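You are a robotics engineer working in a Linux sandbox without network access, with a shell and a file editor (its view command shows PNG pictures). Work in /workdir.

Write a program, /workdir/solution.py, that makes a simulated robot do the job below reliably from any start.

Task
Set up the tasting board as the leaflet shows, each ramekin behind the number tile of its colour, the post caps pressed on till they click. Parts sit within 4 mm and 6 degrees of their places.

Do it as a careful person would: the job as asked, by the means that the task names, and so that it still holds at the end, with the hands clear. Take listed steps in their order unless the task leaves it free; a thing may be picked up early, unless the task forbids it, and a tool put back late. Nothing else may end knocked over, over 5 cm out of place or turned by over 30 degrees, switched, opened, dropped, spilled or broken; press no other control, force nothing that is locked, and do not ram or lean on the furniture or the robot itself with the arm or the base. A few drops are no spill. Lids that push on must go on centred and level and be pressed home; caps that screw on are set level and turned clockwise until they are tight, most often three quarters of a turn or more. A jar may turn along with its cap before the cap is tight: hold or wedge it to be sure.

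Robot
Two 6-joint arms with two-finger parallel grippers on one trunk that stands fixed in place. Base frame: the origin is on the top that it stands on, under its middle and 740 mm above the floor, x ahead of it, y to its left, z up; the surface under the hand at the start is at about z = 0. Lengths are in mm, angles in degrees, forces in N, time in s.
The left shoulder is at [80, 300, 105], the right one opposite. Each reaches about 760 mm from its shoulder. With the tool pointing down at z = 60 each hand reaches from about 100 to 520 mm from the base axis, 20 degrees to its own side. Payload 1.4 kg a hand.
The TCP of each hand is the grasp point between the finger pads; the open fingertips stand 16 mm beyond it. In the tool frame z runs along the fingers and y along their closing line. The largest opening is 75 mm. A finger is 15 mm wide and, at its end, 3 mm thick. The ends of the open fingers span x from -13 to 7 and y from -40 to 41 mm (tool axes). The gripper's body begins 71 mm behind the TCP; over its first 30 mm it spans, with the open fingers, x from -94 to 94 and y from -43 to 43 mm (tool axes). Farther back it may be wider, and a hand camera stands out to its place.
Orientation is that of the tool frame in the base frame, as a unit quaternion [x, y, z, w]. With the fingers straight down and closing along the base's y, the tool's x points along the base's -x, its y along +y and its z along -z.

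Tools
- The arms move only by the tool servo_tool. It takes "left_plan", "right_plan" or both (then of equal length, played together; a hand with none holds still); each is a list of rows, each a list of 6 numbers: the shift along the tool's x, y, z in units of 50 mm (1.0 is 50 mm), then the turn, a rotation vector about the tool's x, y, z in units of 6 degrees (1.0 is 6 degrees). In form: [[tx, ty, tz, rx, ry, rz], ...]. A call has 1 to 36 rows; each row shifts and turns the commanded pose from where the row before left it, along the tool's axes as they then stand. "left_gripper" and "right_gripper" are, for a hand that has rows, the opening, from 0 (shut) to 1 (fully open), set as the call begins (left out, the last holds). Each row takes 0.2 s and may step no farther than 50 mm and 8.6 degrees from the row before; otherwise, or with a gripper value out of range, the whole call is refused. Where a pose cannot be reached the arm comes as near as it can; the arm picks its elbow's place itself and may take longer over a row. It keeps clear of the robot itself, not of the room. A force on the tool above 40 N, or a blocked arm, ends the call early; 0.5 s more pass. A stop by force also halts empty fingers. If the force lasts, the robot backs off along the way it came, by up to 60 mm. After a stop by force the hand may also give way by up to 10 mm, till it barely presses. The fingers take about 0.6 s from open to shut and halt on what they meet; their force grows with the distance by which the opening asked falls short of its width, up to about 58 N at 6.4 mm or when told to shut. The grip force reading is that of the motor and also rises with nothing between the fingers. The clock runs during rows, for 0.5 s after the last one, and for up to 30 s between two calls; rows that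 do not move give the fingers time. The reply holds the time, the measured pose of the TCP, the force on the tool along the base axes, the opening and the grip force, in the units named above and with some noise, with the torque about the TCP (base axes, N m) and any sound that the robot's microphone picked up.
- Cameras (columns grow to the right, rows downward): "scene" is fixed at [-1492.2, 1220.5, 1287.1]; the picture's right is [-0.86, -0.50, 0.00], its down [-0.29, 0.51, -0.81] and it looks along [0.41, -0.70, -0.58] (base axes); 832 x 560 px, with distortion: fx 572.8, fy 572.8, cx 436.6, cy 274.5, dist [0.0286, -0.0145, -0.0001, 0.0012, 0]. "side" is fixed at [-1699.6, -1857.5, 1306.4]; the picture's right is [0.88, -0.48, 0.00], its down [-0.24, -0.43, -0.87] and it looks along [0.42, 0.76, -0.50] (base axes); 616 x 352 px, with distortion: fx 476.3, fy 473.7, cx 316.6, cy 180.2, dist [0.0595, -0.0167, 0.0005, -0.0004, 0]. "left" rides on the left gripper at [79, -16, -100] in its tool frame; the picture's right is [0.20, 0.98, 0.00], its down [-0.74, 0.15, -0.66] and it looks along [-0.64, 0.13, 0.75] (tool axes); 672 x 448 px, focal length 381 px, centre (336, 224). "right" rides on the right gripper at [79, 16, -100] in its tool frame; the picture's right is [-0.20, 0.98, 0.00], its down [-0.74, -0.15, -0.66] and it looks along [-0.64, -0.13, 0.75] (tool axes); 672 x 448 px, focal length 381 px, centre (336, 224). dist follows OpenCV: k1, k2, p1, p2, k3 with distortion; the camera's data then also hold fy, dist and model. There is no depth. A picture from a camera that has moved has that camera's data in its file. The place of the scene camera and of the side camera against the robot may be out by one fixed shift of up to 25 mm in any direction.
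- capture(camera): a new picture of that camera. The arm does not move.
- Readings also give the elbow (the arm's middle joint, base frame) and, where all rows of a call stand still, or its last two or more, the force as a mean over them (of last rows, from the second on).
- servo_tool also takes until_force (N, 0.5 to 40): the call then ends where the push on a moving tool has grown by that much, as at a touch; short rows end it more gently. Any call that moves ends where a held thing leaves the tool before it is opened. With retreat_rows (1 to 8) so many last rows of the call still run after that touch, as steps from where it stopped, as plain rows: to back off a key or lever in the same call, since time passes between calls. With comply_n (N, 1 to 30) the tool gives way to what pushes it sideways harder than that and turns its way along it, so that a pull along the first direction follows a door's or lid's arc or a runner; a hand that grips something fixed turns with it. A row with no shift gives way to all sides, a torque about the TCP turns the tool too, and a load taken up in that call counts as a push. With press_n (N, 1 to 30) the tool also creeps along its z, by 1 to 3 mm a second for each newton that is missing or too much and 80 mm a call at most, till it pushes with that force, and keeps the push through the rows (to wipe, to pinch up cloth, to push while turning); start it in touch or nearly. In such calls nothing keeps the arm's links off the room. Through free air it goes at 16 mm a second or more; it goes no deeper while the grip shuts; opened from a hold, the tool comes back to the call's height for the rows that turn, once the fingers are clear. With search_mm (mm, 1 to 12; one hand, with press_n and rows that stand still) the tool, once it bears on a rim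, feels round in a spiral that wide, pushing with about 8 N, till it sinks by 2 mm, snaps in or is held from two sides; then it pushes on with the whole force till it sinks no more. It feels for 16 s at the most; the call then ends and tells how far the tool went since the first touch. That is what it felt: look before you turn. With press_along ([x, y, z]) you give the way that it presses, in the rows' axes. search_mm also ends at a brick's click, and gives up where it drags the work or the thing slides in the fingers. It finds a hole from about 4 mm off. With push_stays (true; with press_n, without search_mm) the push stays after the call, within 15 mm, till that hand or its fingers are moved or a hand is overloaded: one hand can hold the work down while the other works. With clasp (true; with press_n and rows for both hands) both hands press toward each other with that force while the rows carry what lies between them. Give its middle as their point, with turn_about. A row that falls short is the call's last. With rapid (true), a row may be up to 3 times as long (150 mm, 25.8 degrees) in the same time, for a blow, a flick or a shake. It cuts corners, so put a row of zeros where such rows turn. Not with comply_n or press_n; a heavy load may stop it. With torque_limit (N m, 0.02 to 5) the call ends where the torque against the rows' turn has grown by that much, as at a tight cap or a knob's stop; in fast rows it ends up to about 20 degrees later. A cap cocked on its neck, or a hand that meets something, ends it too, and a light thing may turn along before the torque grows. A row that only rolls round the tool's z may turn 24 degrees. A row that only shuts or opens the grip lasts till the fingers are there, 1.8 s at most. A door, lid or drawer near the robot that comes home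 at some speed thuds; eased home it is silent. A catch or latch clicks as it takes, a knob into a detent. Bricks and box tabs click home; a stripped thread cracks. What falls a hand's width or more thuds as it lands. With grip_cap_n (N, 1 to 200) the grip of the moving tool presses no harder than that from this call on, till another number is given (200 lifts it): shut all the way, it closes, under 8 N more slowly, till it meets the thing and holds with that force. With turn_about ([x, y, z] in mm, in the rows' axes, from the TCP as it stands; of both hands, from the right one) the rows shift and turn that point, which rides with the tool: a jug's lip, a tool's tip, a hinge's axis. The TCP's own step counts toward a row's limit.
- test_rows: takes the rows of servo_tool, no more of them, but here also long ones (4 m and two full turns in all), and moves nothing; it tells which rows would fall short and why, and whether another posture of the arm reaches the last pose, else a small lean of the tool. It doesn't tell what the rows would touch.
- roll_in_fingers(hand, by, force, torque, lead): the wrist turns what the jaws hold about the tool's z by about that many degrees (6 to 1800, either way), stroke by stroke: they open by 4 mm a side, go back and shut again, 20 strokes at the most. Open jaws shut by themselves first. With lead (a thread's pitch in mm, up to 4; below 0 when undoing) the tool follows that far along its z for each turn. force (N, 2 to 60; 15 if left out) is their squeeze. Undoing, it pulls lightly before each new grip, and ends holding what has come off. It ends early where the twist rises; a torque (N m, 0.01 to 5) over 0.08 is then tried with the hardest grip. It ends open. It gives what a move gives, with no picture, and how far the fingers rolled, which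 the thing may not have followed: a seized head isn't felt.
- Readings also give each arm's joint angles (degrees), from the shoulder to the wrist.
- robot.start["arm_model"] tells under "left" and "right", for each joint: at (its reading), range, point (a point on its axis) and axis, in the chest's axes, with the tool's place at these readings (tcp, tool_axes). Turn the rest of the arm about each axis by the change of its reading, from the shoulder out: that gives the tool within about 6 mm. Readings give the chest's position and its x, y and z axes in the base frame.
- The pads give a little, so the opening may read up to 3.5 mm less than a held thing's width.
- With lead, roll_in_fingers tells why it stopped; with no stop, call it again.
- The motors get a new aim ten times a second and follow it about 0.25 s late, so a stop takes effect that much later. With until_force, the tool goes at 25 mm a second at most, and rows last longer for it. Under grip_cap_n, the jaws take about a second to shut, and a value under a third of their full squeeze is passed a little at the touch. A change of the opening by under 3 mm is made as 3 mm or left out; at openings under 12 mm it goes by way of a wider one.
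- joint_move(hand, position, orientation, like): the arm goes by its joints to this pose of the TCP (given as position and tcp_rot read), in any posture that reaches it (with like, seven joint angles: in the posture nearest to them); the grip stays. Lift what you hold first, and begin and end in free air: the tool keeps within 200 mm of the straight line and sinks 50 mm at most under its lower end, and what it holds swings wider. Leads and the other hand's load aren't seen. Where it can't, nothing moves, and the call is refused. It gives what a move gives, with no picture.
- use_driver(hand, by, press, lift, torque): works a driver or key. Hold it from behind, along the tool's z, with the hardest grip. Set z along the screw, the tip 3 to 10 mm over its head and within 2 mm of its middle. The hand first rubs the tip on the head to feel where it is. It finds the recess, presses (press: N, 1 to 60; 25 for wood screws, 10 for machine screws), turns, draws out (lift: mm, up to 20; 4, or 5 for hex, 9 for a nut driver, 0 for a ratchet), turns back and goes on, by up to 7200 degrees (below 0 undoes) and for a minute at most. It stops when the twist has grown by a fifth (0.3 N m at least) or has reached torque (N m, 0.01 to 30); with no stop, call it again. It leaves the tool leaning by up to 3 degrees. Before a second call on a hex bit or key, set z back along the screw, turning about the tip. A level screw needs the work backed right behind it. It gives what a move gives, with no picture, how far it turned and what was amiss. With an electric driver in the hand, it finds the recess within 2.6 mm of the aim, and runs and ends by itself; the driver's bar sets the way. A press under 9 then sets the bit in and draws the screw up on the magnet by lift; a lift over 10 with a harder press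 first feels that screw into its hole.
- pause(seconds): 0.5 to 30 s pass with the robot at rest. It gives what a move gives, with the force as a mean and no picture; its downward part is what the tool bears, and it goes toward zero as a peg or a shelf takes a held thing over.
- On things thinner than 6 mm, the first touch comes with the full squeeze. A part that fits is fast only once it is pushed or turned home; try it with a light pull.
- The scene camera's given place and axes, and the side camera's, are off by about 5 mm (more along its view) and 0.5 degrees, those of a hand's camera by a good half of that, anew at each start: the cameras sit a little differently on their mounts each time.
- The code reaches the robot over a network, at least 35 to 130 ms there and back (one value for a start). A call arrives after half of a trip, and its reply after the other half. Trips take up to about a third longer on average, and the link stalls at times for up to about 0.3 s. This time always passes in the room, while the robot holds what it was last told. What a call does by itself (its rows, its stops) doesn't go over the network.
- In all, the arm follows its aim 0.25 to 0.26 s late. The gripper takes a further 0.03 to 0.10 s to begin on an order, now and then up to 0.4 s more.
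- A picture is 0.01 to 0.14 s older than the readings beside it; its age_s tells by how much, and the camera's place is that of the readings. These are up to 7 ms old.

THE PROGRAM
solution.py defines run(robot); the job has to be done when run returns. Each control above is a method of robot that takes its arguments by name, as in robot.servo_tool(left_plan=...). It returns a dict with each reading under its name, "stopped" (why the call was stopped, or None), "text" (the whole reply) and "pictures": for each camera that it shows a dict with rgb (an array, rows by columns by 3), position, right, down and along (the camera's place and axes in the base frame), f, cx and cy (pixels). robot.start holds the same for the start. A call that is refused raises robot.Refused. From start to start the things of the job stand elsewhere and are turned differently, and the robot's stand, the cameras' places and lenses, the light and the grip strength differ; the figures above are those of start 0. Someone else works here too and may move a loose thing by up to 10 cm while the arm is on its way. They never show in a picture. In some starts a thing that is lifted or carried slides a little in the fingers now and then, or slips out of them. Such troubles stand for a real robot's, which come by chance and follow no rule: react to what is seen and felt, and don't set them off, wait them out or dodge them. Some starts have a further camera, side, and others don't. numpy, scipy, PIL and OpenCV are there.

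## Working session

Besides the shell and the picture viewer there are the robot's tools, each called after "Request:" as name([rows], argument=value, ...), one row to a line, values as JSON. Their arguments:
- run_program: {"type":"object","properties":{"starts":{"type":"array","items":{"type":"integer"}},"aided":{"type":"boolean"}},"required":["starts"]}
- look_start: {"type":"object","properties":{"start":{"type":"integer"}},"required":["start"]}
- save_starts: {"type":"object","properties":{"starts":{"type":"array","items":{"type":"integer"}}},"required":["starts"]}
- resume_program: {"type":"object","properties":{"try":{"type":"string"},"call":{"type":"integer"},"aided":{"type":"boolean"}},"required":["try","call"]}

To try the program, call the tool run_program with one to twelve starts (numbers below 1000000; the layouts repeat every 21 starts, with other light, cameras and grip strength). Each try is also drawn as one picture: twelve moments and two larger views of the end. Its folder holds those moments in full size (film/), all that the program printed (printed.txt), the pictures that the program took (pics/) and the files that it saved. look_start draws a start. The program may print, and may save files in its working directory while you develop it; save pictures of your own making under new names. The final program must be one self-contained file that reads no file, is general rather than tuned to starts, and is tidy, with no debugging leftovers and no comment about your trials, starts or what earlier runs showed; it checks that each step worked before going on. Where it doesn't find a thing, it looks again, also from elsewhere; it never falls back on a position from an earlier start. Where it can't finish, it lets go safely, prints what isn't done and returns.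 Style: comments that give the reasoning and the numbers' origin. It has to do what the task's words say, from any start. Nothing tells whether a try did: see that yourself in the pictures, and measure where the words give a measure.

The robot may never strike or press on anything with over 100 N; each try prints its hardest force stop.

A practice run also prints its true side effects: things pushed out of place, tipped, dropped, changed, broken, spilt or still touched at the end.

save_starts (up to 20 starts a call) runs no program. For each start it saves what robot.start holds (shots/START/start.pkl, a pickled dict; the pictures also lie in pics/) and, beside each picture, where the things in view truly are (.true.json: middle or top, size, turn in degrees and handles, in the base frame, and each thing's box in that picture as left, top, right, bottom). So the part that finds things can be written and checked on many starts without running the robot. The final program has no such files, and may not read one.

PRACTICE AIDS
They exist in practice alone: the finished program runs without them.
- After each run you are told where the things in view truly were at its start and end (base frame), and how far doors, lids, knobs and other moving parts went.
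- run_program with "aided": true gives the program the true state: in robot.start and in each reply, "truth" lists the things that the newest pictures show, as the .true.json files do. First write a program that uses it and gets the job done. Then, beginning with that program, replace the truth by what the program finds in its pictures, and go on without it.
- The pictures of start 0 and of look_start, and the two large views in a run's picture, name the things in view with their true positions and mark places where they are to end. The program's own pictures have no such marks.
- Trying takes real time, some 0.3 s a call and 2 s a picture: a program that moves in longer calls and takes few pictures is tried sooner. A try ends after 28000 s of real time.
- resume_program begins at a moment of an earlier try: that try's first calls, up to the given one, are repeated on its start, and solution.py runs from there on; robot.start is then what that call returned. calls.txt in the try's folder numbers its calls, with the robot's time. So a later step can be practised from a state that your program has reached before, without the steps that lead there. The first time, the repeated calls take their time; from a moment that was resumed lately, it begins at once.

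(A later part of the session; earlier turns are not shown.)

Request:
run_program(starts=[0,1,2,3,4,5,6,7,8,9,10], aided=true)

```text
start 0: the program ran to its end; ended at 50 s after 30 calls; force stops 0; side effects: none; picture: runs/007_start0/film.png
truly, at the start (base frame, mm): tasting board middle [449.0, 32.0, 12.0], turned -82.0 degrees; tasting ramekin middle [483.0, 275.0, 17.0], turned -99.0 degrees; number tile middle [250.0, 114.0, 23.0], turned -98.0 degrees; tasting spoon middle [441.0, -375.0, 70.0], turned -59.0 degrees; tasting ramekin middle [398.0, 273.0, 17.0], turned -71.0 degrees; number tile middle [229.0, -28.0, 23.0], turned -98.0 degrees; tasting spoon middle [493.0, -345.0, 70.0], turned -59.0 degrees; tasting ramekin middle [460.0, 357.0, 17.0], turned -81.0 degrees; number tile middle [260.0, 185.0, 23.0], turned -98.0 degrees; tasting spoon middle [544.0, -314.0, 70.0], turned -59.0 degrees; tasting ramekin middle [333.0, 373.0, 17.0], turned -88.0 degrees; number tile middle [239.0, 43.0, 23.0], turned -98.0 degrees; tasting spoon middle [596.0, -284.0, 70.0], turned -59.0 degrees; rail post middle [441.0, -183.0, 49.0], turned -87.0 degrees; rail post middle [512.0, -179.0, 49.0], turned -87.0 degrees; spoon rail middle [343.0, 16.0, 6.0], turned -84.0 degrees
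truly, at the end (base frame, mm): tasting board middle [449.0, 32.0, 12.0], turned -82.0 degrees; tasting ramekin middle [483.0, 275.0, 17.0], turned -99.0 degrees; number tile middle [250.0, 114.0, 23.0], turned -98.0 degrees; tasting spoon middle [441.0, -375.0, 70.0], turned -59.0 degrees; tasting ramekin middle [398.0, 273.0, 17.0], turned -71.0 degrees; number tile middle [229.0, -28.0, 23.0], turned -98.0 degrees; tasting spoon middle [493.0, -345.0, 70.0], turned -59.0 degrees; tasting ramekin middle [460.0, 357.0, 17.0], turned -81.0 degrees; number tile middle [260.0, 185.0, 23.0], turned -98.0 degrees; tasting spoon middle [544.0, -314.0, 70.0], turned -59.0 degrees; tasting ramekin middle [333.0, 373.0, 17.0], turned -88.0 degrees; number tile middle [239.0, 43.0, 23.0], turned -98.0 degrees; tasting spoon middle [596.0, -284.0, 70.0], turned -59.0 degrees; rail post middle [441.0, -183.0, 49.0], turned -87.0 degrees; rail post middle [512.0, -179.0, 49.0], turned -87.0 degrees; spoon rail middle [343.0, 16.0, 6.0], turned -84.0 degrees
left [-1.1  0.3 -3.4] [ 0.   0.7 -0.1  0.5 -0.1 -0.2] [ 0.5 -1.7 -0.9  0.7  0.7  0.2] None
left [-0.4 -1.7  4.3] [-0.1 -0.6 -0.4  0.2  0.2 -0.6] [ 0.6 -1.1  1.4 -1.4 -0.8  1.1] None
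right [-0.8 -1.8 -2.5] [-0.3  0.2  0.3  0.   0.1  0. ] [-0.2 -1.2 -1.3  1.2 -0.7 -0.5] None
right [-2.   1.8  2.2] [ 0.2 -0.1 -0.4  0.7 -0.3  0.3] [-0.4 -1.1  1.4 -1.9  0.9 -0.8] None
left [ 0.3  0.6 -2.2] [-0.   0.1  0.4 -0.2 -0.2  0.1] [-0.5 -1.2  1.1 -1.1  0.8  1. ] None
left [ 0.5 -0.9 -2. ] [ 0.   0.3  0.2 -0.3  0.4  0.8] [-0.5  0.7 -1.1  1.  -1.2 -1.3] None
left [-0.4  1.8  0.6] [ 0.2 -0.1 -0.   0.3 -0.  -0.2] [-0.7 -1.1  1.1  0.7  0.9  1.2] None
left [ 0.6  0.4 -0.4] [-0.1 -0.4  0.3 -0.5 -0.4 -0.4] [ 0.7 -0.6  0.8  1.2 -0.9 -0.9] None
left [-1.3  2.  -2. ] [ 0.4  0.1  0.4 -0.2 -0.2  0.4] [ 0.3  0.7 -1.5 -1.  -0.7 -1.3] None
left [-0.1 -0.4  0.1] [-0.1  0.4 -0.4  0.4  0.2  0.4] [-0.7 -1.  -1.1 -1.4  0.7  0.8] None
right [-0.6  0.1 -2.9] [ 0.3 -0.3  0.9 -0.6  0.3  0.1] [ 0.2 -0.8  0.5 -1.3 -0.9 -0.9] None
right [-0.1  1.1  0. ] [ 0.2  0.   0.  -0.2 -0.1 -0.3] [ 0.1  1.  -1.3  1.3  1.   0.8] None
right [ 1.   0.3 -1. ] [ 0.1  0.4 -0.1 -0.   0.4  0.5] [ 0.  -1.2  0.7  1.4 -1.3 -1.4] None
right [3.4 6.4 0.8] [ 2.5  0.4 -0.6 -0.6 -0.1 -2.1] [-2.7 -1.7  1.2  2.   1.1  2.8] None
right [13.   4.  -3.2] [ 1.8  1.9 -0.7 -1.3 -0.1  2.1] [-4.6 -0.9 -0.6  0.   1.1  0.7] None
right [-0.5 11.2  0.2] [ 2.4  0.6 -0.6  0.8 -1.  -1.8] [-2.4 -2.3  0.  -0.8 -0.3  0.4] None

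start 1: the program ran to its end; ended at 49 s after 30 calls; force stops 0; side effects: none; picture: runs/007_start1/film.png
truly, at the start (base frame, mm): tasting board middle [432.0, -46.0, 12.0], turned -102.0 degrees; tasting ramekin middle [539.0, 176.0, 17.0], turned -91.0 degrees; number tile middle [300.0, 62.0, 23.0], turned -107.0 degrees; tasting spoon middle [418.0, -393.0, 70.0], turned -118.0 degrees; tasting ramekin middle [414.0, 192.0, 17.0], turned -101.0 degrees; number tile middle [258.0, -76.0, 23.0], turned -107.0 degrees; tasting spoon middle [471.0, -421.0, 70.0], turned -118.0 degrees; tasting ramekin middle [585.0, 284.0, 17.0], turned -86.0 degrees; number tile middle [321.0, 131.0, 23.0], turned -107.0 degrees; tasting spoon middle [524.0, -448.0, 70.0], turned -118.0 degrees; tasting ramekin middle [471.0, 301.0, 17.0], turned -65.0 degrees; number tile middle [279.0, -7.0, 23.0], turned -107.0 degrees; tasting spoon middle [578.0, -476.0, 70.0], turned -118.0 degrees; rail post middle [372.0, -283.0, 49.0], turned -123.0 degrees; rail post middle [432.0, -322.0, 49.0], turned -123.0 degrees; spoon rail middle [182.0, 125.0, 6.0], turned -116.0 degrees
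truly, at the end (base frame, mm): tasting board middle [432.0, -46.0, 12.0], turned -102.0 degrees; tasting ramekin middle [539.0, 176.0, 17.0], turned -91.0 degrees; number tile middle [300.0, 62.0, 23.0], turned -107.0 degrees; tasting spoon middle [418.0, -393.0, 70.0], turned -118.0 degrees; tasting ramekin middle [414.0, 192.0, 17.0], turned -101.0 degrees; number tile middle [258.0, -76.0, 23.0], turned -107.0 degrees; tasting spoon middle [471.0, -421.0, 70.0], turned -118.0 degrees; tasting ramekin middle [585.0, 284.0, 17.0], turned -86.0 degrees; number tile middle [321.0, 131.0, 23.0], turned -107.0 degrees; tasting spoon middle [524.0, -448.0, 70.0], turned -118.0 degrees; tasting ramekin middle [471.0, 301.0, 17.0], turned -65.0 degrees; number tile middle [279.0, -7.0, 23.0], turned -107.0 degrees; tasting spoon middle [578.0, -476.0, 70.0], turned -118.0 degrees; rail post middle [372.0, -283.0, 49.0], turned -123.0 degrees; rail post middle [432.0, -322.0, 49.0], turned -123.0 degrees; spoon rail middle [182.0, 125.0, 6.0], turned -116.0 degrees
left [ 0.9  0.2 -4.5] [ 0.   0.4  0.5 -0.5  0.  -0. ] [ 0.5 -1.4 -1.5  1.7  0.6  0.5] None
left [-1.9 -1.1  2.1] [ 0.2 -0.3 -0.2  0.5  0.7  0. ] [ 0.3 -1.1  1.2 -1.7 -1.3  0.5] None
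right [ 0.8 -0.8 -4.8] [-0.1  0.9 -0.   0.  -0.   0. ] [-0.4 -1.9 -1.   1.2 -0.6 -0.5] None
right [-2.5  2.6  2.9] [ 0.3 -1.   0.2  0.  -0.3  0.8] [-0.6 -0.8  0.8 -1.2  0.9 -1.3] None
left [-0.1  2.4 -2.8] [ 0.4 -0.   0.6 -0.2 -0.2 -0.1] [-0.9 -1.1  0.6 -1.5  0.8  0.6] None
left [-2.2 -0.9  1.6] [-0.3  0.1 -0.5  0.6  0.2  0.4] [-0.5  0.9 -1.   1.1 -1.5 -0.9] None
left [ 1.4 -1.2  1.6] [-0.   0.2 -0.5  0.  -0.3 -0.5] [-0.5 -1.2  1.2  1.1  1.1  1.1] None
left [ 0.3  0.3 -2.1] [-0.2 -0.3  0.6 -0.6 -0.3 -0. ] [ 0.5 -1.   0.5  1.7 -1.2 -0.9] None
left [-0.5  3.  -1.9] [ 0.7  0.2  0.3 -0.3 -0.   0.4] [-0.3  0.7 -1.3 -1.2 -1.2 -1.3] None
left [-2.2  0.5  1. ] [ 0.1 -0.1 -0.3  0.7 -0.1  0.2] [-0.5 -0.9 -1.1 -1.8  1.1  0.9] None
right [-0.6 -0.6 -0.1] [ 0.2  0.2 -0.2  0.4  0.3 -0.3] [ 0.3 -1.   1.  -1.7 -0.9 -1. ] None
right [ 0.  -0.9 -1.5] [-0.3 -0.1  0.5 -0.4 -0.5 -1. ] [ 0.6  1.1 -1.5  1.6  1.4  1.5] None
right [-1.2  0.6 -0.1] [ 0.3  0.5 -0.4  0.6  0.1  0.5] [ 0.3 -1.5  1.4  1.  -1.  -1.4] None
right [-0.7  0.2 -1.9] [ 0.4 -0.6  0.7 -0.6  0.3  0.5] [-0.7 -1.   0.7  1.6  1.1  1. ] None
right [ 0.7 -2.  -0.2] [-0.3  0.4 -0.2 -0.1  0.2 -0.1] [-0.5  0.8 -1.3 -1.6  0.9  1.1] None
right [ 0.1 -1.   0.1] [-0.2 -0.2  0.2 -0.2  0.  -0.3] [ 0.5 -0.8 -1.4 -1.4 -1.  -1.1] None

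start 2: the program ran to its end; ended at 48 s after 30 calls; force stops 0; side effects: none; picture: runs/007_start2/film.png
truly, at the start (base frame, mm): tasting board middle [428.0, -105.0, 12.0], turned -99.0 degrees; tasting ramekin middle [502.0, 129.0, 17.0], turned -128.0 degrees; number tile middle [277.0, -89.0, 23.0], turned -110.0 degrees; tasting spoon middle [200.0, -449.0, 70.0], turned -93.0 degrees; tasting ramekin middle [389.0, 138.0, 17.0], turned -101.0 degrees; number tile middle [228.0, -225.0, 23.0], turned -110.0 degrees; tasting spoon middle [259.0, -452.0, 70.0], turned -93.0 degrees; tasting ramekin middle [555.0, 237.0, 17.0], turned -104.0 degrees; number tile middle [301.0, -21.0, 23.0], turned -110.0 degrees; tasting spoon middle [319.0, -456.0, 70.0], turned -93.0 degrees; tasting ramekin middle [451.0, 243.0, 17.0], turned -106.0 degrees; number tile middle [253.0, -157.0, 23.0], turned -110.0 degrees; tasting spoon middle [379.0, -459.0, 70.0], turned -93.0 degrees; rail post middle [320.0, -370.0, 49.0], turned -94.0 degrees; rail post middle [392.0, -374.0, 49.0], turned -94.0 degrees; spoon rail middle [197.0, 84.0, 6.0], turned -103.0 degrees
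truly, at the end (base frame, mm): tasting board middle [428.0, -105.0, 12.0], turned -99.0 degrees; tasting ramekin middle [502.0, 129.0, 17.0], turned -128.0 degrees; number tile middle [277.0, -89.0, 23.0], turned -110.0 degrees; tasting spoon middle [200.0, -449.0, 70.0], turned -93.0 degrees; tasting ramekin middle [389.0, 138.0, 17.0], turned -101.0 degrees; number tile middle [228.0, -225.0, 23.0], turned -110.0 degrees; tasting spoon middle [259.0, -452.0, 70.0], turned -93.0 degrees; tasting ramekin middle [555.0, 237.0, 17.0], turned -104.0 degrees; number tile middle [301.0, -21.0, 23.0], turned -110.0 degrees; tasting spoon middle [319.0, -456.0, 70.0], turned -93.0 degrees; tasting ramekin middle [451.0, 243.0, 17.0], turned -106.0 degrees; number tile middle [253.0, -157.0, 23.0], turned -110.0 degrees; tasting spoon middle [379.0, -459.0, 70.0], turned -93.0 degrees; rail post middle [320.0, -370.0, 49.0], turned -94.0 degrees; rail post middle [392.0, -374.0, 49.0], turned -94.0 degrees; spoon rail middle [197.0, 84.0, 6.0], turned -103.0 degrees
left [-0.5  1.1 -2.5] [ 0.2  0.2  0.3 -0.1  0.1  0.1] [ 0.3 -1.2 -1.3  1.3  0.5 -0.1] None
left [-1.7 -0.5  0.6] [ 0.1 -0.2 -0.   0.4  0.2 -0.2] [ 0.2 -1.   1.  -1.6 -0.8  0.7] None
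right [-0.3 -0.8 -3.9] [-0.2  0.8 -0.1  0.3 -0.   0. ] [-0.3 -1.8 -0.9  0.9 -0.6 -0.5] None
right [-1.3  1.6  2. ] [ 0.  -0.5 -0.   0.1 -0.4  0.4] [-0.4 -1.2  1.  -1.3  1.  -0.9] None
left [ 0.9  0.5 -0.7] [ 0.1  0.1  0.1 -0.1 -0.1  0.3] [-0.6 -1.1  1.  -1.4  0.6  0.4] None
left [-1.3 -0.8  0.1] [-0.2 -0.   0.   0.1  0.2  0.4] [-0.4  1.  -1.4  1.2 -1.1 -0.9] None
left [-0.6  1.4  0.2] [ 0.1 -0.1  0.1  0.2 -0.2 -0.3] [-0.4 -1.1  0.9  1.   0.8  0.7] None
left [ 0.5 -0.1 -1.2] [-0.2 -0.6  0.6 -0.7 -0.3 -0.3] [ 0.4 -0.5  0.3  1.7 -0.8 -0.7] None
left [ 0.6  1.4 -1. ] [ 0.3  0.4 -0.1 -0.1  0.2  0.4] [ 0.1  0.7 -1.3 -1.3 -1.  -1.1] None
left [-0.6 -0.1 -1.2] [0.1 0.2 0.1 0.2 0.1 0.1] [-0.5 -0.7 -1.4 -1.5  0.7  0.5] None
right [ 0.  -0.3 -0.5] [ 0.2  0.1  0.   0.   0.4 -0.1] [ 0.3 -1.3  1.  -1.4 -1.  -0.8] None
right [-0.1  0.2 -0.6] [ 0.  -0.2  0.3 -0.3 -0.1 -0.5] [ 0.3  1.2 -1.3  1.2  1.1  1. ] None
right [-0.4 -1.6  0.4] [-0.1  0.1 -0.2  0.5  0.2  0.4] [ 0.3 -1.5  1.2  0.7 -1.2 -1.2] None
right [-0.4 -0.9 -0.5] [-0.2 -0.7  0.5 -0.4 -0.  -0.3] [-0.2 -0.7  0.7  1.2  1.1  1.3] None
right [ 2.3  0.7 -0.6] [ 0.5  0.6 -0.3  0.   0.3  0.8] [-0.6  0.5 -0.9 -1.4  0.9  0.5] None
right [ 0.7  0.2 -1.8] [ 0.1  0.3  0.2 -0.1 -0.  -0.3] [ 0.2 -1.  -1.1 -1.3 -1.2 -0.9] None

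start 3: the program ran to its end; ended at 48 s after 30 calls; force stops 0; side effects: none; picture: runs/007_start3/film.png
truly, at the start (base frame, mm): tasting board middle [471.0, 95.0, 12.0], turned -100.0 degrees; tasting ramekin middle [560.0, 329.0, 17.0], turned -100.0 degrees; number tile middle [330.0, 118.0, 23.0], turned -106.0 degrees; tasting spoon middle [293.0, -181.0, 70.0], turned -98.0 degrees; tasting ramekin middle [327.0, 297.0, 17.0], turned -133.0 degrees; number tile middle [290.0, -20.0, 23.0], turned -106.0 degrees; tasting spoon middle [352.0, -190.0, 70.0], turned -98.0 degrees; tasting ramekin middle [684.0, 395.0, 17.0], turned -110.0 degrees; number tile middle [350.0, 187.0, 23.0], turned -106.0 degrees; tasting spoon middle [412.0, -198.0, 70.0], turned -98.0 degrees; tasting ramekin middle [463.0, 431.0, 17.0], turned -66.0 degrees; number tile middle [310.0, 49.0, 23.0], turned -106.0 degrees; tasting spoon middle [471.0, -206.0, 70.0], turned -98.0 degrees; rail post middle [372.0, -100.0, 49.0], turned -104.0 degrees; rail post middle [442.0, -117.0, 49.0], turned -104.0 degrees; spoon rail middle [221.0, 81.0, 6.0], turned 72.0 degrees
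truly, at the end (base frame, mm): tasting board middle [471.0, 95.0, 12.0], turned -100.0 degrees; tasting ramekin middle [560.0, 329.0, 17.0], turned -100.0 degrees; number tile middle [330.0, 118.0, 23.0], turned -106.0 degrees; tasting spoon middle [293.0, -181.0, 70.0], turned -98.0 degrees; tasting ramekin middle [327.0, 297.0, 17.0], turned -133.0 degrees; number tile middle [290.0, -20.0, 23.0], turned -106.0 degrees; tasting spoon middle [352.0, -190.0, 70.0], turned -98.0 degrees; tasting ramekin middle [684.0, 395.0, 17.0], turned -110.0 degrees; number tile middle [350.0, 187.0, 23.0], turned -106.0 degrees; tasting spoon middle [412.0, -198.0, 70.0], turned -98.0 degrees; tasting ramekin middle [463.0, 431.0, 17.0], turned -66.0 degrees; number tile middle [310.0, 49.0, 23.0], turned -106.0 degrees; tasting spoon middle [471.0, -206.0, 70.0], turned -98.0 degrees; rail post middle [372.0, -100.0, 49.0], turned -104.0 degrees; rail post middle [442.0, -117.0, 49.0], turned -104.0 degrees; spoon rail middle [221.0, 81.0, 6.0], turned 72.0 degrees
left [ 0.3  0.7 -4.1] [ 0.1  0.7  0.1  0.  -0.1 -0.1] [ 0.4 -1.7 -1.1  1.2  0.7  0.6] None
left [-2.3 -1.2  4.1] [-0.  -0.9 -0.2  0.3  0.3 -0.3] [ 0.4 -0.8  1.2 -1.5 -0.9  0.8] None
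right [ 1.4 -0.2 -3.4] [-0.   1.  -0.5  0.3  0.1  0.1] [-0.5 -2.  -0.5  0.9 -0.7 -0.1] None
right [-4.4  0.1  3.8] [-0.2 -1.3  0.3  0.3 -0.4 -0.1] [-0.3 -0.6  0.7 -1.5  1.  -0.4] None
left [ 0.7  0.1 -1.1] [-0.1  0.2  0.1 -0.1 -0.3  0. ] [-0.4 -0.9  1.1 -1.4  0.9  0.7] None
left [-0.7  0.  -2.8] [-0.1  0.3  0.4 -0.1  0.2  0.8] [-0.3  0.7 -1.5  1.3 -1.1 -1.3] None
left [-0.3  0.9 -0.7] [-0.   0.1  0.1  0.1 -0.2 -0.4] [-0.3 -1.1  1.   1.2  1.1  1.1] None
left [ 0.4 -0.1 -0.6] [-0.3 -0.5  0.4 -0.5 -0.5 -0.7] [ 0.8 -0.6  0.6  1.7 -0.6 -0.5] None
left [-0.8  2.5  0.5] [ 0.5 -0.3  0.1 -0.2 -0.2  0.4] [ 0.3  1.  -1.6 -1.2 -0.4 -1. ] None
left [ 1.4 -0.7  1.1] [-0.3  0.3 -0.5  0.1 -0.2 -0.2] [ 0.  -1.  -1.1 -1.3  1.3  1.3] None
right [-0.   0.3 -0.6] [ 0.1  0.2 -0.1  0.1  0.3  0.7] [ 0.4 -0.8  0.8 -1.6 -0.9 -1.1] None
right [ 0.2 -1.2 -3.9] [ 0.1 -0.   0.9 -0.6  0.4 -0.6] [ 0.3  1.  -1.4  1.5  0.6  1.1] None
right [ 0.1 -0.7 -1.3] [0.1 0.3 0.1 0.1 0.3 0.2] [ 0.2 -1.1  0.7  1.4 -1.2 -1.4] None
right [3.7 7.9 0.7] [ 2.5  0.5 -0.6 -0.8 -0.5 -2.1] [-2.8 -1.7  1.4  2.2  1.2  3.2] None
right [12.2  3.5 -0.8] [ 2.   1.6 -1.  -1.   0.4  2.3] [-4.7 -0.6 -0.4 -0.6  0.8  0.9] None
right [ 1.8 13.  -1.5] [ 2.9  0.4  0.  -0.2 -0.9 -1.4] [-2.6 -2.1 -0.4 -0.4 -0.4  0. ] None

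start 4: the program ran to its end; ended at 51 s after 30 calls; force stops 0; side effects: none; picture: runs/007_start4/film.png
truly, at the start (base frame, mm): tasting board middle [441.0, 168.0, 12.0], turned -98.0 degrees; tasting ramekin middle [504.0, 416.0, 17.0], turned -103.0 degrees; number tile middle [231.0, 251.0, 23.0], turned -83.0 degrees; tasting spoon middle [273.0, -109.0, 70.0], turned -128.0 degrees; tasting ramekin middle [411.0, 420.0, 17.0], turned -112.0 degrees; number tile middle [249.0, 108.0, 23.0], turned -83.0 degrees; tasting spoon middle [320.0, -147.0, 70.0], turned -128.0 degrees; tasting ramekin middle [589.0, 499.0, 17.0], turned -107.0 degrees; number tile middle [222.0, 323.0, 23.0], turned -83.0 degrees; tasting spoon middle [367.0, -184.0, 70.0], turned -128.0 degrees; tasting ramekin middle [438.0, 517.0, 17.0], turned -91.0 degrees; number tile middle [240.0, 180.0, 23.0], turned -83.0 degrees; tasting spoon middle [414.0, -221.0, 70.0], turned -128.0 degrees; rail post middle [339.0, -41.0, 49.0], turned -91.0 degrees; rail post middle [411.0, -42.0, 49.0], turned -91.0 degrees; spoon rail middle [334.0, 192.0, 6.0], turned -97.0 degrees
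truly, at the end (base frame, mm): tasting board middle [441.0, 168.0, 12.0], turned -98.0 degrees; tasting ramekin middle [504.0, 416.0, 17.0], turned -103.0 degrees; number tile middle [231.0, 251.0, 23.0], turned -83.0 degrees; tasting spoon middle [273.0, -109.0, 70.0], turned -128.0 degrees; tasting ramekin middle [411.0, 420.0, 17.0], turned -112.0 degrees; number tile middle [249.0, 108.0, 23.0], turned -83.0 degrees; tasting spoon middle [320.0, -147.0, 70.0], turned -128.0 degrees; tasting ramekin middle [589.0, 499.0, 17.0], turned -107.0 degrees; number tile middle [222.0, 323.0, 23.0], turned -83.0 degrees; tasting spoon middle [367.0, -184.0, 70.0], turned -128.0 degrees; tasting ramekin middle [438.0, 517.0, 17.0], turned -91.0 degrees; number tile middle [240.0, 180.0, 23.0], turned -83.0 degrees; tasting spoon middle [414.0, -221.0, 70.0], turned -128.0 degrees; rail post middle [339.0, -41.0, 49.0], turned -91.0 degrees; rail post middle [411.0, -42.0, 49.0], turned -91.0 degrees; spoon rail middle [334.0, 192.0, 6.0], turned -97.0 degrees
left [ 0.8 -0.7 -4.3] [-0.1  0.7  0.1  0.2  0.2 -0.1] [-0.4 -1.7 -1.1  1.  -0.8 -0.4] None
left [ 1.5 -0.2  4.5] [ 0.  -0.3 -0.7  0.   0.2  0.3] [-0.4 -1.4  1.7 -1.2  0.4 -0.8] None
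right [ 0.6 -0.5 -4.2] [-0.   0.9 -0.1  0.2  0.1 -0.1] [-0.5 -1.9 -0.9  1.  -0.7 -0.4] None
right [0.4 1.9 3.7] [ 0.3 -0.1 -0.7  0.3  0.   0.7] [-0.8 -1.7  1.7 -1.5  0.6 -1.1] None
left [-1.8  2.6 -2. ] [ 0.  -0.2  0.5  0.2 -0.6 -0.3] [-0.5 -1.2  1.2 -1.4  1.1  0.8] None
left [ 0.5 -0.1 -1. ] [ 0.  -0.2  0.4 -0.5  0.1  0.4] [-0.5  1.2 -1.5  1.6 -0.9 -1.1] None
left [-3.2  2.6 -1.8] [-0.  -0.   0.5  0.5  0.1 -0.4] [-0.5 -1.1  0.7  1.1  1.   1.1] None
left [ 1.  -1.9 -0.2] [-0.3 -0.2  0.1 -0.5  0.1 -0.5] [ 0.8 -0.9  0.6  1.6 -1.  -0.6] None
left [-1.   2.6 -0.8] [ 0.5  0.1  0.1 -0.1 -0.3  0.4] [ 0.4  1.1 -1.6 -1.4 -0.7 -1. ] None
left [1.6 1.1 0.3] [ 0.2  0.1 -0.1 -0.3  0.   0.4] [-0.7 -1.1 -1.5 -1.1  1.   0.7] None
right [-3.  -3.2 -1.6] [ 0.  -0.9  1.1 -0.1  0.5 -0.7] [ 0.5 -0.8  0.7 -1.4 -1.1 -0.4] None
right [-3.5  1.7 -3. ] [ 0.6 -0.3  1.  -0.5 -0.1 -0.1] [-0.1  1.3 -1.9  1.5  0.7  0.6] None
right [ 0.4 -1.9 -0.7] [-0.5  0.6 -0.3  0.6 -0.1  0.1] [ 0.4 -1.4  1.   0.9 -1.  -0.6] None
right [ 0.5  0.9 -0.7] [ 0.1 -0.3  0.3 -0.5 -0.3 -0.2] [-0.6 -1.1  0.7  1.3  1.   0.9] None
right [ 5.1 -3.5  1.7] [-0.4  1.  -1.1 -0.3 -0.1 -0.2] [-0.2  0.4 -0.8 -1.1  1.1  1. ] None
right [-0.3 -1.4  1.5] [-0.3 -0.7  0.3 -0.4 -0.1 -0.3] [ 0.7 -0.4 -1.1 -0.7 -0.9 -0.3] None

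start 5: the program ran to its end; ended at 48 s after 30 calls; force stops 0; side effects: none; picture: runs/007_start5/film.png
truly, at the start (base frame, mm): tasting board middle [412.0, 14.0, 12.0], turned -93.0 degrees; tasting ramekin middle [465.0, 253.0, 17.0], turned -74.0 degrees; number tile middle [226.0, -34.0, 23.0], turned -107.0 degrees; tasting spoon middle [324.0, -327.0, 70.0], turned -102.0 degrees; tasting ramekin middle [349.0, 247.0, 17.0], turned -63.0 degrees; tasting spoon middle [383.0, -340.0, 70.0], turned -102.0 degrees; tasting ramekin middle [478.0, 360.0, 17.0], turned -86.0 degrees; number tile middle [247.0, 35.0, 23.0], turned -107.0 degrees; tasting spoon middle [442.0, -352.0, 70.0], turned -102.0 degrees; tasting ramekin middle [384.0, 361.0, 17.0], turned -98.0 degrees; number tile middle [204.0, -103.0, 23.0], turned -107.0 degrees; tasting spoon middle [500.0, -365.0, 70.0], turned -102.0 degrees; rail post middle [314.0, -212.0, 49.0], turned -128.0 degrees; rail post middle [371.0, -256.0, 49.0], turned -128.0 degrees; spoon rail middle [298.0, 21.0, 6.0], turned -93.0 degrees; post cap middle [260.0, 219.0, 9.0], turned -88.0 degrees
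truly, at the end (base frame, mm): tasting board middle [412.0, 14.0, 12.0], turned -93.0 degrees; tasting ramekin middle [465.0, 253.0, 17.0], turned -74.0 degrees; number tile middle [226.0, -34.0, 23.0], turned -107.0 degrees; tasting spoon middle [324.0, -327.0, 70.0], turned -102.0 degrees; tasting ramekin middle [349.0, 247.0, 17.0], turned -63.0 degrees; tasting spoon middle [383.0, -340.0, 70.0], turned -102.0 degrees; tasting ramekin middle [478.0, 360.0, 17.0], turned -86.0 degrees; number tile middle [247.0, 35.0, 23.0], turned -107.0 degrees; tasting spoon middle [442.0, -352.0, 70.0], turned -102.0 degrees; tasting ramekin middle [384.0, 361.0, 17.0], turned -98.0 degrees; number tile middle [204.0, -103.0, 23.0], turned -107.0 degrees; tasting spoon middle [500.0, -365.0, 70.0], turned -102.0 degrees; rail post middle [314.0, -212.0, 49.0], turned -128.0 degrees; rail post middle [371.0, -256.0, 49.0], turned -128.0 degrees; spoon rail middle [298.0, 21.0, 6.0], turned -93.0 degrees; post cap middle [260.0, 219.0, 9.0], turned -88.0 degrees
left [-2.   1.  -3.9] [ 0.2  0.1  0.8 -0.1  0.  -0. ] [ 0.3 -1.1 -1.8  1.3  0.6  0.5] None
left [-1.8 -0.4  0.6] [ 0.4 -0.6  0.4 -0.1  0.8  0.3] [-0.1 -0.5  0.6 -1.1 -1.4  0.2] None
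right [ 0.5 -1.4 -4.3] [-0.2  0.7  0.1 -0.   0.   0.1] [-0.3 -1.7 -1.1 -1.2 -0.6 -0.1] None
right [-2.   1.6  2.3] [-0.  -1.   0.3 -0.1 -0.6  0.2] [ 0.5 -0.7  0.7 -1.1  1.2 -0.7] None
left [0.6 0.9 0. ] [ 0.1  0.4 -0.4  0.3 -0.4 -0.8] [-0.6 -0.9  1.  -1.5  1.   1. ] None
left [0.3 0.3 2.9] [ 0.  -0.1 -0.5  0.3  0.   0.8] [-0.6  1.1 -1.3  1.1 -1.4 -1.3] None
left [-0.4  0.4 -0.7] [-0.2  0.1  0.1  0.  -0.3 -0.2] [-0.5 -1.   0.9  1.   1.2  1.2] None
left [ 1.1 -0.7 -0.7] [-0.2  0.1  0.1 -0.3 -0.1 -0.1] [ 0.1 -1.   0.8  1.4 -1.4 -1.2] None
left [ 0.9  1.  -2.2] [-0.1  0.4  0.2 -0.3 -0.4 -0.2] [ 0.2  0.7 -1.5 -1.2 -1.  -1. ] None
left [ 0.7 -0.2  1.7] [-0.1  0.  -0.4  0.1  0.   0.2] [-0.4 -1.  -1.1 -1.2  1.2  1. ] None
right [ 0.3  0.5 -0.1] [ 0.6  0.2 -0.2  0.1  1.   0.7] [-0.1 -1.   0.9 -1.2 -1.6 -1.3] None
right [ 1.1 -1.9 -1.1] [-0.3  0.2  0.1  0.   0.1 -0.5] [ 0.3  0.8 -1.1  1.2  1.1  1. ] None
right [ 0.9 -0.2 -1.1] [-0.4  0.6 -0.3  0.3 -0.3 -0.1] [ 0.6 -1.6  1.2  0.9 -1.3 -1.2] None
right [-1.7  1.1 -0.8] [ 0.7 -0.9  0.7 -0.4  0.3  0.6] [-1.  -0.7  0.5  1.3  0.8  0.4] None
right [-0.9 -1.2 -2.1] [-0.4  0.   0.5 -0.3 -0.  -0.3] [-0.6  0.8 -1.6 -0.9  0.9  0.7] None
right [0.2 0.6 0.8] [ 0.3  0.5 -0.6  0.6  0.1 -0.3] [ 0.3 -1.2 -1.  -1.5 -1.4 -0.9] None

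start 6: the program ran to its end; ended at 49 s after 30 calls; force stops 0; side effects: none; picture: runs/007_start6/film.png
truly, at the start (base frame, mm): tasting board middle [440.0, -16.0, 12.0], turned -106.0 degrees; tasting ramekin middle [526.0, 213.0, 17.0], turned -107.0 degrees; number tile middle [283.0, 86.0, 23.0], turned -107.0 degrees; tasting spoon middle [231.0, -369.0, 70.0], turned -89.0 degrees; tasting ramekin middle [433.0, 215.0, 17.0], turned -103.0 degrees; number tile middle [242.0, -52.0, 23.0], turned -107.0 degrees; tasting spoon middle [291.0, -368.0, 70.0], turned -89.0 degrees; tasting ramekin middle [631.0, 251.0, 17.0], turned -132.0 degrees; tasting spoon middle [350.0, -367.0, 70.0], turned -89.0 degrees; tasting ramekin middle [523.0, 302.0, 17.0], turned -80.0 degrees; number tile middle [262.0, 17.0, 23.0], turned -107.0 degrees; tasting spoon middle [410.0, -366.0, 70.0], turned -89.0 degrees; rail post middle [244.0, -216.0, 49.0], turned -92.0 degrees; rail post middle [316.0, -218.0, 49.0], turned -92.0 degrees; spoon rail middle [325.0, 12.0, 6.0], turned -100.0 degrees; post cap middle [319.0, 239.0, 9.0], turned -133.0 degrees
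truly, at the end (base frame, mm): tasting board middle [440.0, -16.0, 12.0], turned -106.0 degrees; tasting ramekin middle [526.0, 213.0, 17.0], turned -107.0 degrees; number tile middle [283.0, 86.0, 23.0], turned -107.0 degrees; tasting spoon middle [231.0, -369.0, 70.0], turned -89.0 degrees; tasting ramekin middle [433.0, 215.0, 17.0], turned -103.0 degrees; number tile middle [242.0, -52.0, 23.0], turned -107.0 degrees; tasting spoon middle [291.0, -368.0, 70.0], turned -89.0 degrees; tasting ramekin middle [631.0, 251.0, 17.0], turned -132.0 degrees; number tile middle [303.0, 155.0, 23.0], turned -107.0 degrees; tasting spoon middle [350.0, -367.0, 70.0], turned -89.0 degrees; tasting ramekin middle [523.0, 302.0, 17.0], turned -80.0 degrees; number tile middle [262.0, 17.0, 23.0], turned -107.0 degrees; tasting spoon middle [410.0, -366.0, 70.0], turned -89.0 degrees; rail post middle [244.0, -216.0, 49.0], turned -92.0 degrees; rail post middle [316.0, -218.0, 49.0], turned -92.0 degrees; spoon rail middle [325.0, 12.0, 6.0], turned -100.0 degrees
left [-0.1  0.1 -3.1] [-0.   0.5  0.1  0.1 -0.1  0. ] [ 0.5 -1.5 -1.1  1.1  0.7  0.5] None
left [-2.2 -1.1  2.6] [-0.2 -0.5 -0.2  0.5  0.  -0.4] [ 0.7 -1.   1.2 -1.7 -0.6  0.9] None
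right [-0.9 -0.2 -2.6] [-0.1  0.6 -0.1  0.4 -0.1  0. ] [-0.4 -1.6 -0.9  0.8 -0.5 -0. ] None
right [-1.5  0.5  3. ] [-0.2 -0.8  0.   0.  -0.3  0.2] [-0.3 -0.8  1.  -1.2  0.9 -0.7] None
left [-0.4  0.8 -1. ] [ 0.  -0.2  0.4 -0.2 -0.2 -0.1] [-0.5 -0.9  0.9 -1.5  0.8  1. ] None
left [ 0.2 -1.  -1.5] [-0.   0.1  0.3 -0.4  0.4  0.7] [-0.5  0.9 -1.3  1.5 -1.  -1.2] None
left [ 0.2  0.8 -0.5] [-0.1  0.2 -0.   0.2 -0.4 -0.1] [-0.5 -1.1  0.9  1.3  1.1  1.1] None
left [ 1.   0.6 -2.3] [ 0.3 -0.   0.5 -0.6 -0.  -0. ] [ 0.4 -1.1  0.4  1.9 -1.  -1.2] None
left [ 2.3 -1.  -0.5] [-0.7  0.4 -0.2 -0.1 -0.4 -0.7] [ 1.   0.5 -1.1 -1.4 -0.6 -0.6] None
left [-0.9  0.  -0.7] [ 0.  -0.2  0.3 -0.1  0.   0.1] [-0.5 -0.8 -1.5 -1.3  1.1  1. ] None
right [ 0.2 -0.9 -1.4] [-0.2 -0.1  0.4 -0.3 -0.  -0.1] [ 0.7 -0.6  0.6 -0.9 -0.5 -0.7] None
right [ 0.7  0.1 -2.4] [ 0.   0.1  0.5 -0.5 -0.1 -0.9] [ 0.7  0.9 -1.4  1.3  1.   1.4] None
right [-0.1 -0.9 -1. ] [-0.   0.2  0.1  0.2  0.2  0.2] [ 0.7 -0.9  0.5  1.1 -0.8 -0.9] None
right [ 0.5  0.2 -0.2] [ 0.3 -0.3  0.2 -0.4  0.4  0.4] [-0.6 -0.5  0.3  1.5  0.6  0.9] None
right [-0.7 -1.8  0.5] [-0.7  0.2 -0.2  0.2 -0.3 -0.4] [ 0.1  0.7 -1.1 -1.1  1.   1.3] None
right [ 1.4  1.1 -2.2] [ 0.1  0.5  0.1 -0.2 -0.4 -0.4] [ 0.6 -1.1 -1.2 -1.  -0.4 -0.4] None

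start 7: the program ran to its end; ended at 51 s after 30 calls; force stops 0; side effects: none; picture: runs/007_start7/film.png
truly, at the start (base frame, mm): tasting board middle [334.0, -21.0, 12.0], turned -92.0 degrees; tasting ramekin middle [390.0, 204.0, 17.0], turned -92.0 degrees; number tile middle [210.0, 0.0, 23.0], turned -98.0 degrees; tasting spoon middle [339.0, -400.0, 70.0], turned -86.0 degrees; tasting ramekin middle [301.0, 211.0, 17.0], turned -94.0 degrees; number tile middle [190.0, -143.0, 23.0], turned -98.0 degrees; tasting spoon middle [399.0, -395.0, 70.0], turned -86.0 degrees; tasting ramekin middle [434.0, 309.0, 17.0], turned -66.0 degrees; number tile middle [220.0, 71.0, 23.0], turned -98.0 degrees; tasting spoon middle [459.0, -391.0, 70.0], turned -86.0 degrees; tasting ramekin middle [285.0, 300.0, 17.0], turned -85.0 degrees; number tile middle [200.0, -71.0, 23.0], turned -98.0 degrees; tasting spoon middle [519.0, -386.0, 70.0], turned -86.0 degrees; rail post middle [335.0, -293.0, 49.0], turned -96.0 degrees; rail post middle [406.0, -301.0, 49.0], turned -96.0 degrees; spoon rail middle [108.0, -41.0, 6.0], turned 95.0 degrees
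truly, at the end (base frame, mm): tasting board middle [334.0, -21.0, 12.0], turned -92.0 degrees; tasting ramekin middle [390.0, 204.0, 17.0], turned -92.0 degrees; number tile middle [210.0, 0.0, 23.0], turned -98.0 degrees; tasting spoon middle [339.0, -400.0, 70.0], turned -86.0 degrees; tasting ramekin middle [301.0, 211.0, 17.0], turned -94.0 degrees; number tile middle [190.0, -143.0, 23.0], turned -98.0 degrees; tasting spoon middle [399.0, -395.0, 70.0], turned -86.0 degrees; tasting ramekin middle [434.0, 309.0, 17.0], turned -66.0 degrees; tasting spoon middle [459.0, -391.0, 70.0], turned -86.0 degrees; tasting ramekin middle [285.0, 300.0, 17.0], turned -85.0 degrees; number tile middle [200.0, -71.0, 23.0], turned -98.0 degrees; tasting spoon middle [519.0, -386.0, 70.0], turned -86.0 degrees; rail post middle [335.0, -293.0, 49.0], turned -96.0 degrees; rail post middle [406.0, -301.0, 49.0], turned -96.0 degrees; spoon rail middle [108.0, -41.0, 6.0], turned 95.0 degrees; post cap middle [349.0, 278.0, 9.0], turned -85.0 degrees
left [ 0.3  0.3 -3. ] [ 0.1  0.6 -0.1  0.1  0.  -0. ] [ 0.4 -1.6 -0.9  1.1  0.6  0.5] None
left [-2.2 -1.   2.5] [ 0.2 -0.8  0.1  0.2  0.6 -0.3] [ 0.3 -0.8  0.9 -1.4 -1.2  0.8] None
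right [ 0.4  0.1 -4.8] [ 0.   1.  -0.2  0.3  0.1  0.1] [-0.5 -2.  -0.8  0.9 -0.7 -0.1] None
right [-3.5  1.   3.9] [ 0.3 -1.2  0.1  0.3  0.   0. ] [-0.8 -0.9  0.9 -1.5  0.6 -0.5] None
left [ 0.5  1.2 -2.2] [ 0.1  0.3  0.2  0.  -0.4 -0.1] [-0.6 -1.2  0.8 -1.4  1.   1. ] None
left [-1.  -0.4 -2.3] [-0.3  0.1  0.5 -0.2 -0.1  0.6] [-0.2  0.9 -1.4  1.3 -1.  -1.1] None
left [0.5 0.7 0.7] [ 0.1  0.1 -0.3  0.3 -0.3 -0.3] [-0.3 -1.3  1.   1.   1.2  1.3] None
left [-0.5 -1.3 -1.1] [-0.5 -0.4  0.5 -0.5 -0.1 -0.5] [ 0.8 -0.8  0.5  1.5 -0.9 -0.6] None
left [0.7 2.1 0.9] [ 0.4  0.2 -0.4 -0.  -0.   0.4] [ 0.5  0.7 -1.  -1.4 -0.9 -1. ] None
left [ 0.3 -0.5 -0.4] [-0.2  0.   0.1 -0.1 -0.   0.1] [-0.1 -0.9 -1.1 -1.3  1.3  1.2] None
right [ 0.6  0.3 -1.9] [ 0.2  0.1  0.3 -0.3  0.4  0.4] [ 0.3 -1.   0.6 -1.2 -1.  -0.9] None
right [-0.2 -0.8 -2.7] [-0.1 -0.1  0.8 -0.5 -0.1 -0.6] [ 0.4  1.1 -1.6  1.4  0.7  1.1] None
right [-0.2 -0.3  0.2] [-0.   0.3 -0.3  0.4 -0.   0. ] [ 0.4 -1.3  0.9  1.  -1.  -0.9] None
right [-0.2 -0.3 -0.7] [-0.2 -0.8  0.6 -0.6  0.   0.4] [-0.6 -0.5  0.4  1.6  0.6  0.8] None
right [ 0.9 -0.8  0.5] [-0.1  0.6 -0.5  0.3  0.   0.1] [-0.5  0.6 -1.  -1.5  0.6  0.6] None
right [ 0.8  0.4 -2.7] [ 0.1  0.6  0.1 -0.  -0.1 -0.2] [ 0.3 -1.1 -1.1 -1.5 -0.9 -0.8] None

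start 8: the program ran to its end; ended at 49 s after 30 calls; force stops 0; side effects: none; picture: runs/007_start8/film.png
truly, at the start (base frame, mm): tasting board middle [362.0, 23.0, 12.0], turned -90.0 degrees; tasting ramekin middle [414.0, 266.0, 17.0], turned -92.0 degrees; number tile middle [201.0, 26.0, 23.0], turned -94.0 degrees; tasting spoon middle [255.0, -367.0, 70.0], turned -63.0 degrees; tasting ramekin middle [334.0, 273.0, 17.0], turned -115.0 degrees; number tile middle [191.0, -118.0, 23.0], turned -94.0 degrees; tasting spoon middle [310.0, -341.0, 70.0], turned -63.0 degrees; tasting ramekin middle [513.0, 350.0, 17.0], turned -124.0 degrees; number tile middle [205.0, 98.0, 23.0], turned -94.0 degrees; tasting spoon middle [363.0, -312.0, 70.0], turned -63.0 degrees; tasting ramekin middle [411.0, 363.0, 17.0], turned -62.0 degrees; number tile middle [196.0, -46.0, 23.0], turned -94.0 degrees; tasting spoon middle [417.0, -288.0, 70.0], turned -3.0 degrees; rail post middle [283.0, -205.0, 49.0], turned -94.0 degrees; rail post middle [355.0, -209.0, 49.0], turned -94.0 degrees; spoon rail middle [249.0, 64.0, 6.0], turned -93.0 degrees
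truly, at the end (base frame, mm): tasting board middle [362.0, 23.0, 12.0], turned -90.0 degrees; tasting ramekin middle [414.0, 266.0, 17.0], turned -92.0 degrees; number tile middle [201.0, 26.0, 23.0], turned -94.0 degrees; tasting spoon middle [255.0, -367.0, 70.0], turned -63.0 degrees; tasting ramekin middle [334.0, 273.0, 17.0], turned -115.0 degrees; number tile middle [191.0, -118.0, 23.0], turned -94.0 degrees; tasting spoon middle [310.0, -341.0, 70.0], turned -63.0 degrees; tasting ramekin middle [513.0, 350.0, 17.0], turned -124.0 degrees; number tile middle [205.0, 98.0, 23.0], turned -94.0 degrees; tasting spoon middle [363.0, -313.0, 70.0], turned -63.0 degrees; tasting ramekin middle [411.0, 363.0, 17.0], turned -62.0 degrees; number tile middle [196.0, -46.0, 23.0], turned -94.0 degrees; tasting spoon middle [417.0, -288.0, 70.0], turned -3.0 degrees; rail post middle [283.0, -205.0, 49.0], turned -94.0 degrees; rail post middle [355.0, -209.0, 49.0], turned -94.0 degrees; spoon rail middle [249.0, 64.0, 6.0], turned -93.0 degrees
left [ 1.3  0.4 -3.1] [ 0.   0.8 -0.4  0.2 -0.1 -0. ] [ 0.5 -1.8 -0.6 -1.4  0.7  0. ] None
left [-1.6  0.   3.6] [ 0.2 -0.8 -0.2  0.2  0.2 -0.1] [ 0.3 -1.1  1.2 -1.6 -0.8  0.6] None
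right [ 2.3  0.1 -3.8] [ 0.   0.8 -0.2 -0.2  0.   0.1] [-0.5 -1.8 -0.8 -1.  -0.6 -0.6] None
right [-3.7  0.1  0.6] [-0.3 -1.2  0.9 -0.2 -0.4  0.2] [-0.2 -0.6  0.1 -0.8  1.  -0.7] None
left [-0.2  0.6 -0.9] [-0.2 -0.1  0.3 -0.2 -0.5 -0.2] [-0.3 -1.   0.9 -1.4  1.1  0.8] None
left [-1.2  1.6 -2.2] [-0.1  0.1  0.3  0.2 -0.3  0.4] [-0.2  0.9 -1.   1.  -0.6 -0.9] None
left [ 1.5  0.2 -1.5] [ 0.5  0.4 -0.  -0.1  0.4  0.1] [-0.8 -1.3  0.9  1.1  0.7  0.7] None
left [ 0.4 -0.4 -1.4] [ 0.  -0.3  0.4 -0.5  0.2  0.2] [ 0.3 -1.1  0.4  1.6 -0.7 -1.1] None
left [ 0.6 -1.2 -0.5] [-0.3  0.3 -0.1  0.2  0.  -0.4] [ 0.6  0.6 -0.8 -1.6 -0.7 -0.8] None
left [-0.1 -0.3 -0.9] [ 0.  -0.1  0.3 -0.2  0.1  0.1] [-0.8 -1.  -1.1 -1.4  0.6  0.6] None
right [ 1.   0.  -0.1] [ 0.1  0.4 -0.4  0.2  0.4  0.5] [ 0.4 -1.   0.5 -1.  -1.  -1.3] None
right [-1.8 -0.9 -2.2] [ 0.1 -0.4  0.9 -0.4 -0.1 -0.6] [ 0.3  1.4 -1.7  1.6  1.   1.1] None
right [ 1.8  0.5 -0.1] [-0.2  1.  -0.8  0.6  0.1  0.1] [ 0.5 -1.6  1.   1.  -1.  -1.3] None
right [-0.4 -0.1 -0.4] [ 0.  -0.6  0.4 -0.4 -0.  -0. ] [-0.2 -1.   0.6  1.4  1.   1.1] None
right [ 1.7 -2.6 -1.2] [-0.2  0.6 -0.2 -0.3  0.3 -0. ] [-0.1  0.7 -1.5 -0.7  0.7  1.1] None
right [-0.7  3.2  1.3] [ 0.9  0.2 -0.5  0.6  0.3  0.5] [-0.4 -1.2 -1.  -1.3 -1.3 -1.8] None

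start 9: the program ran to its end; ended at 48 s after 30 calls; force stops 0; side effects: none; picture: runs/007_start9/film.png
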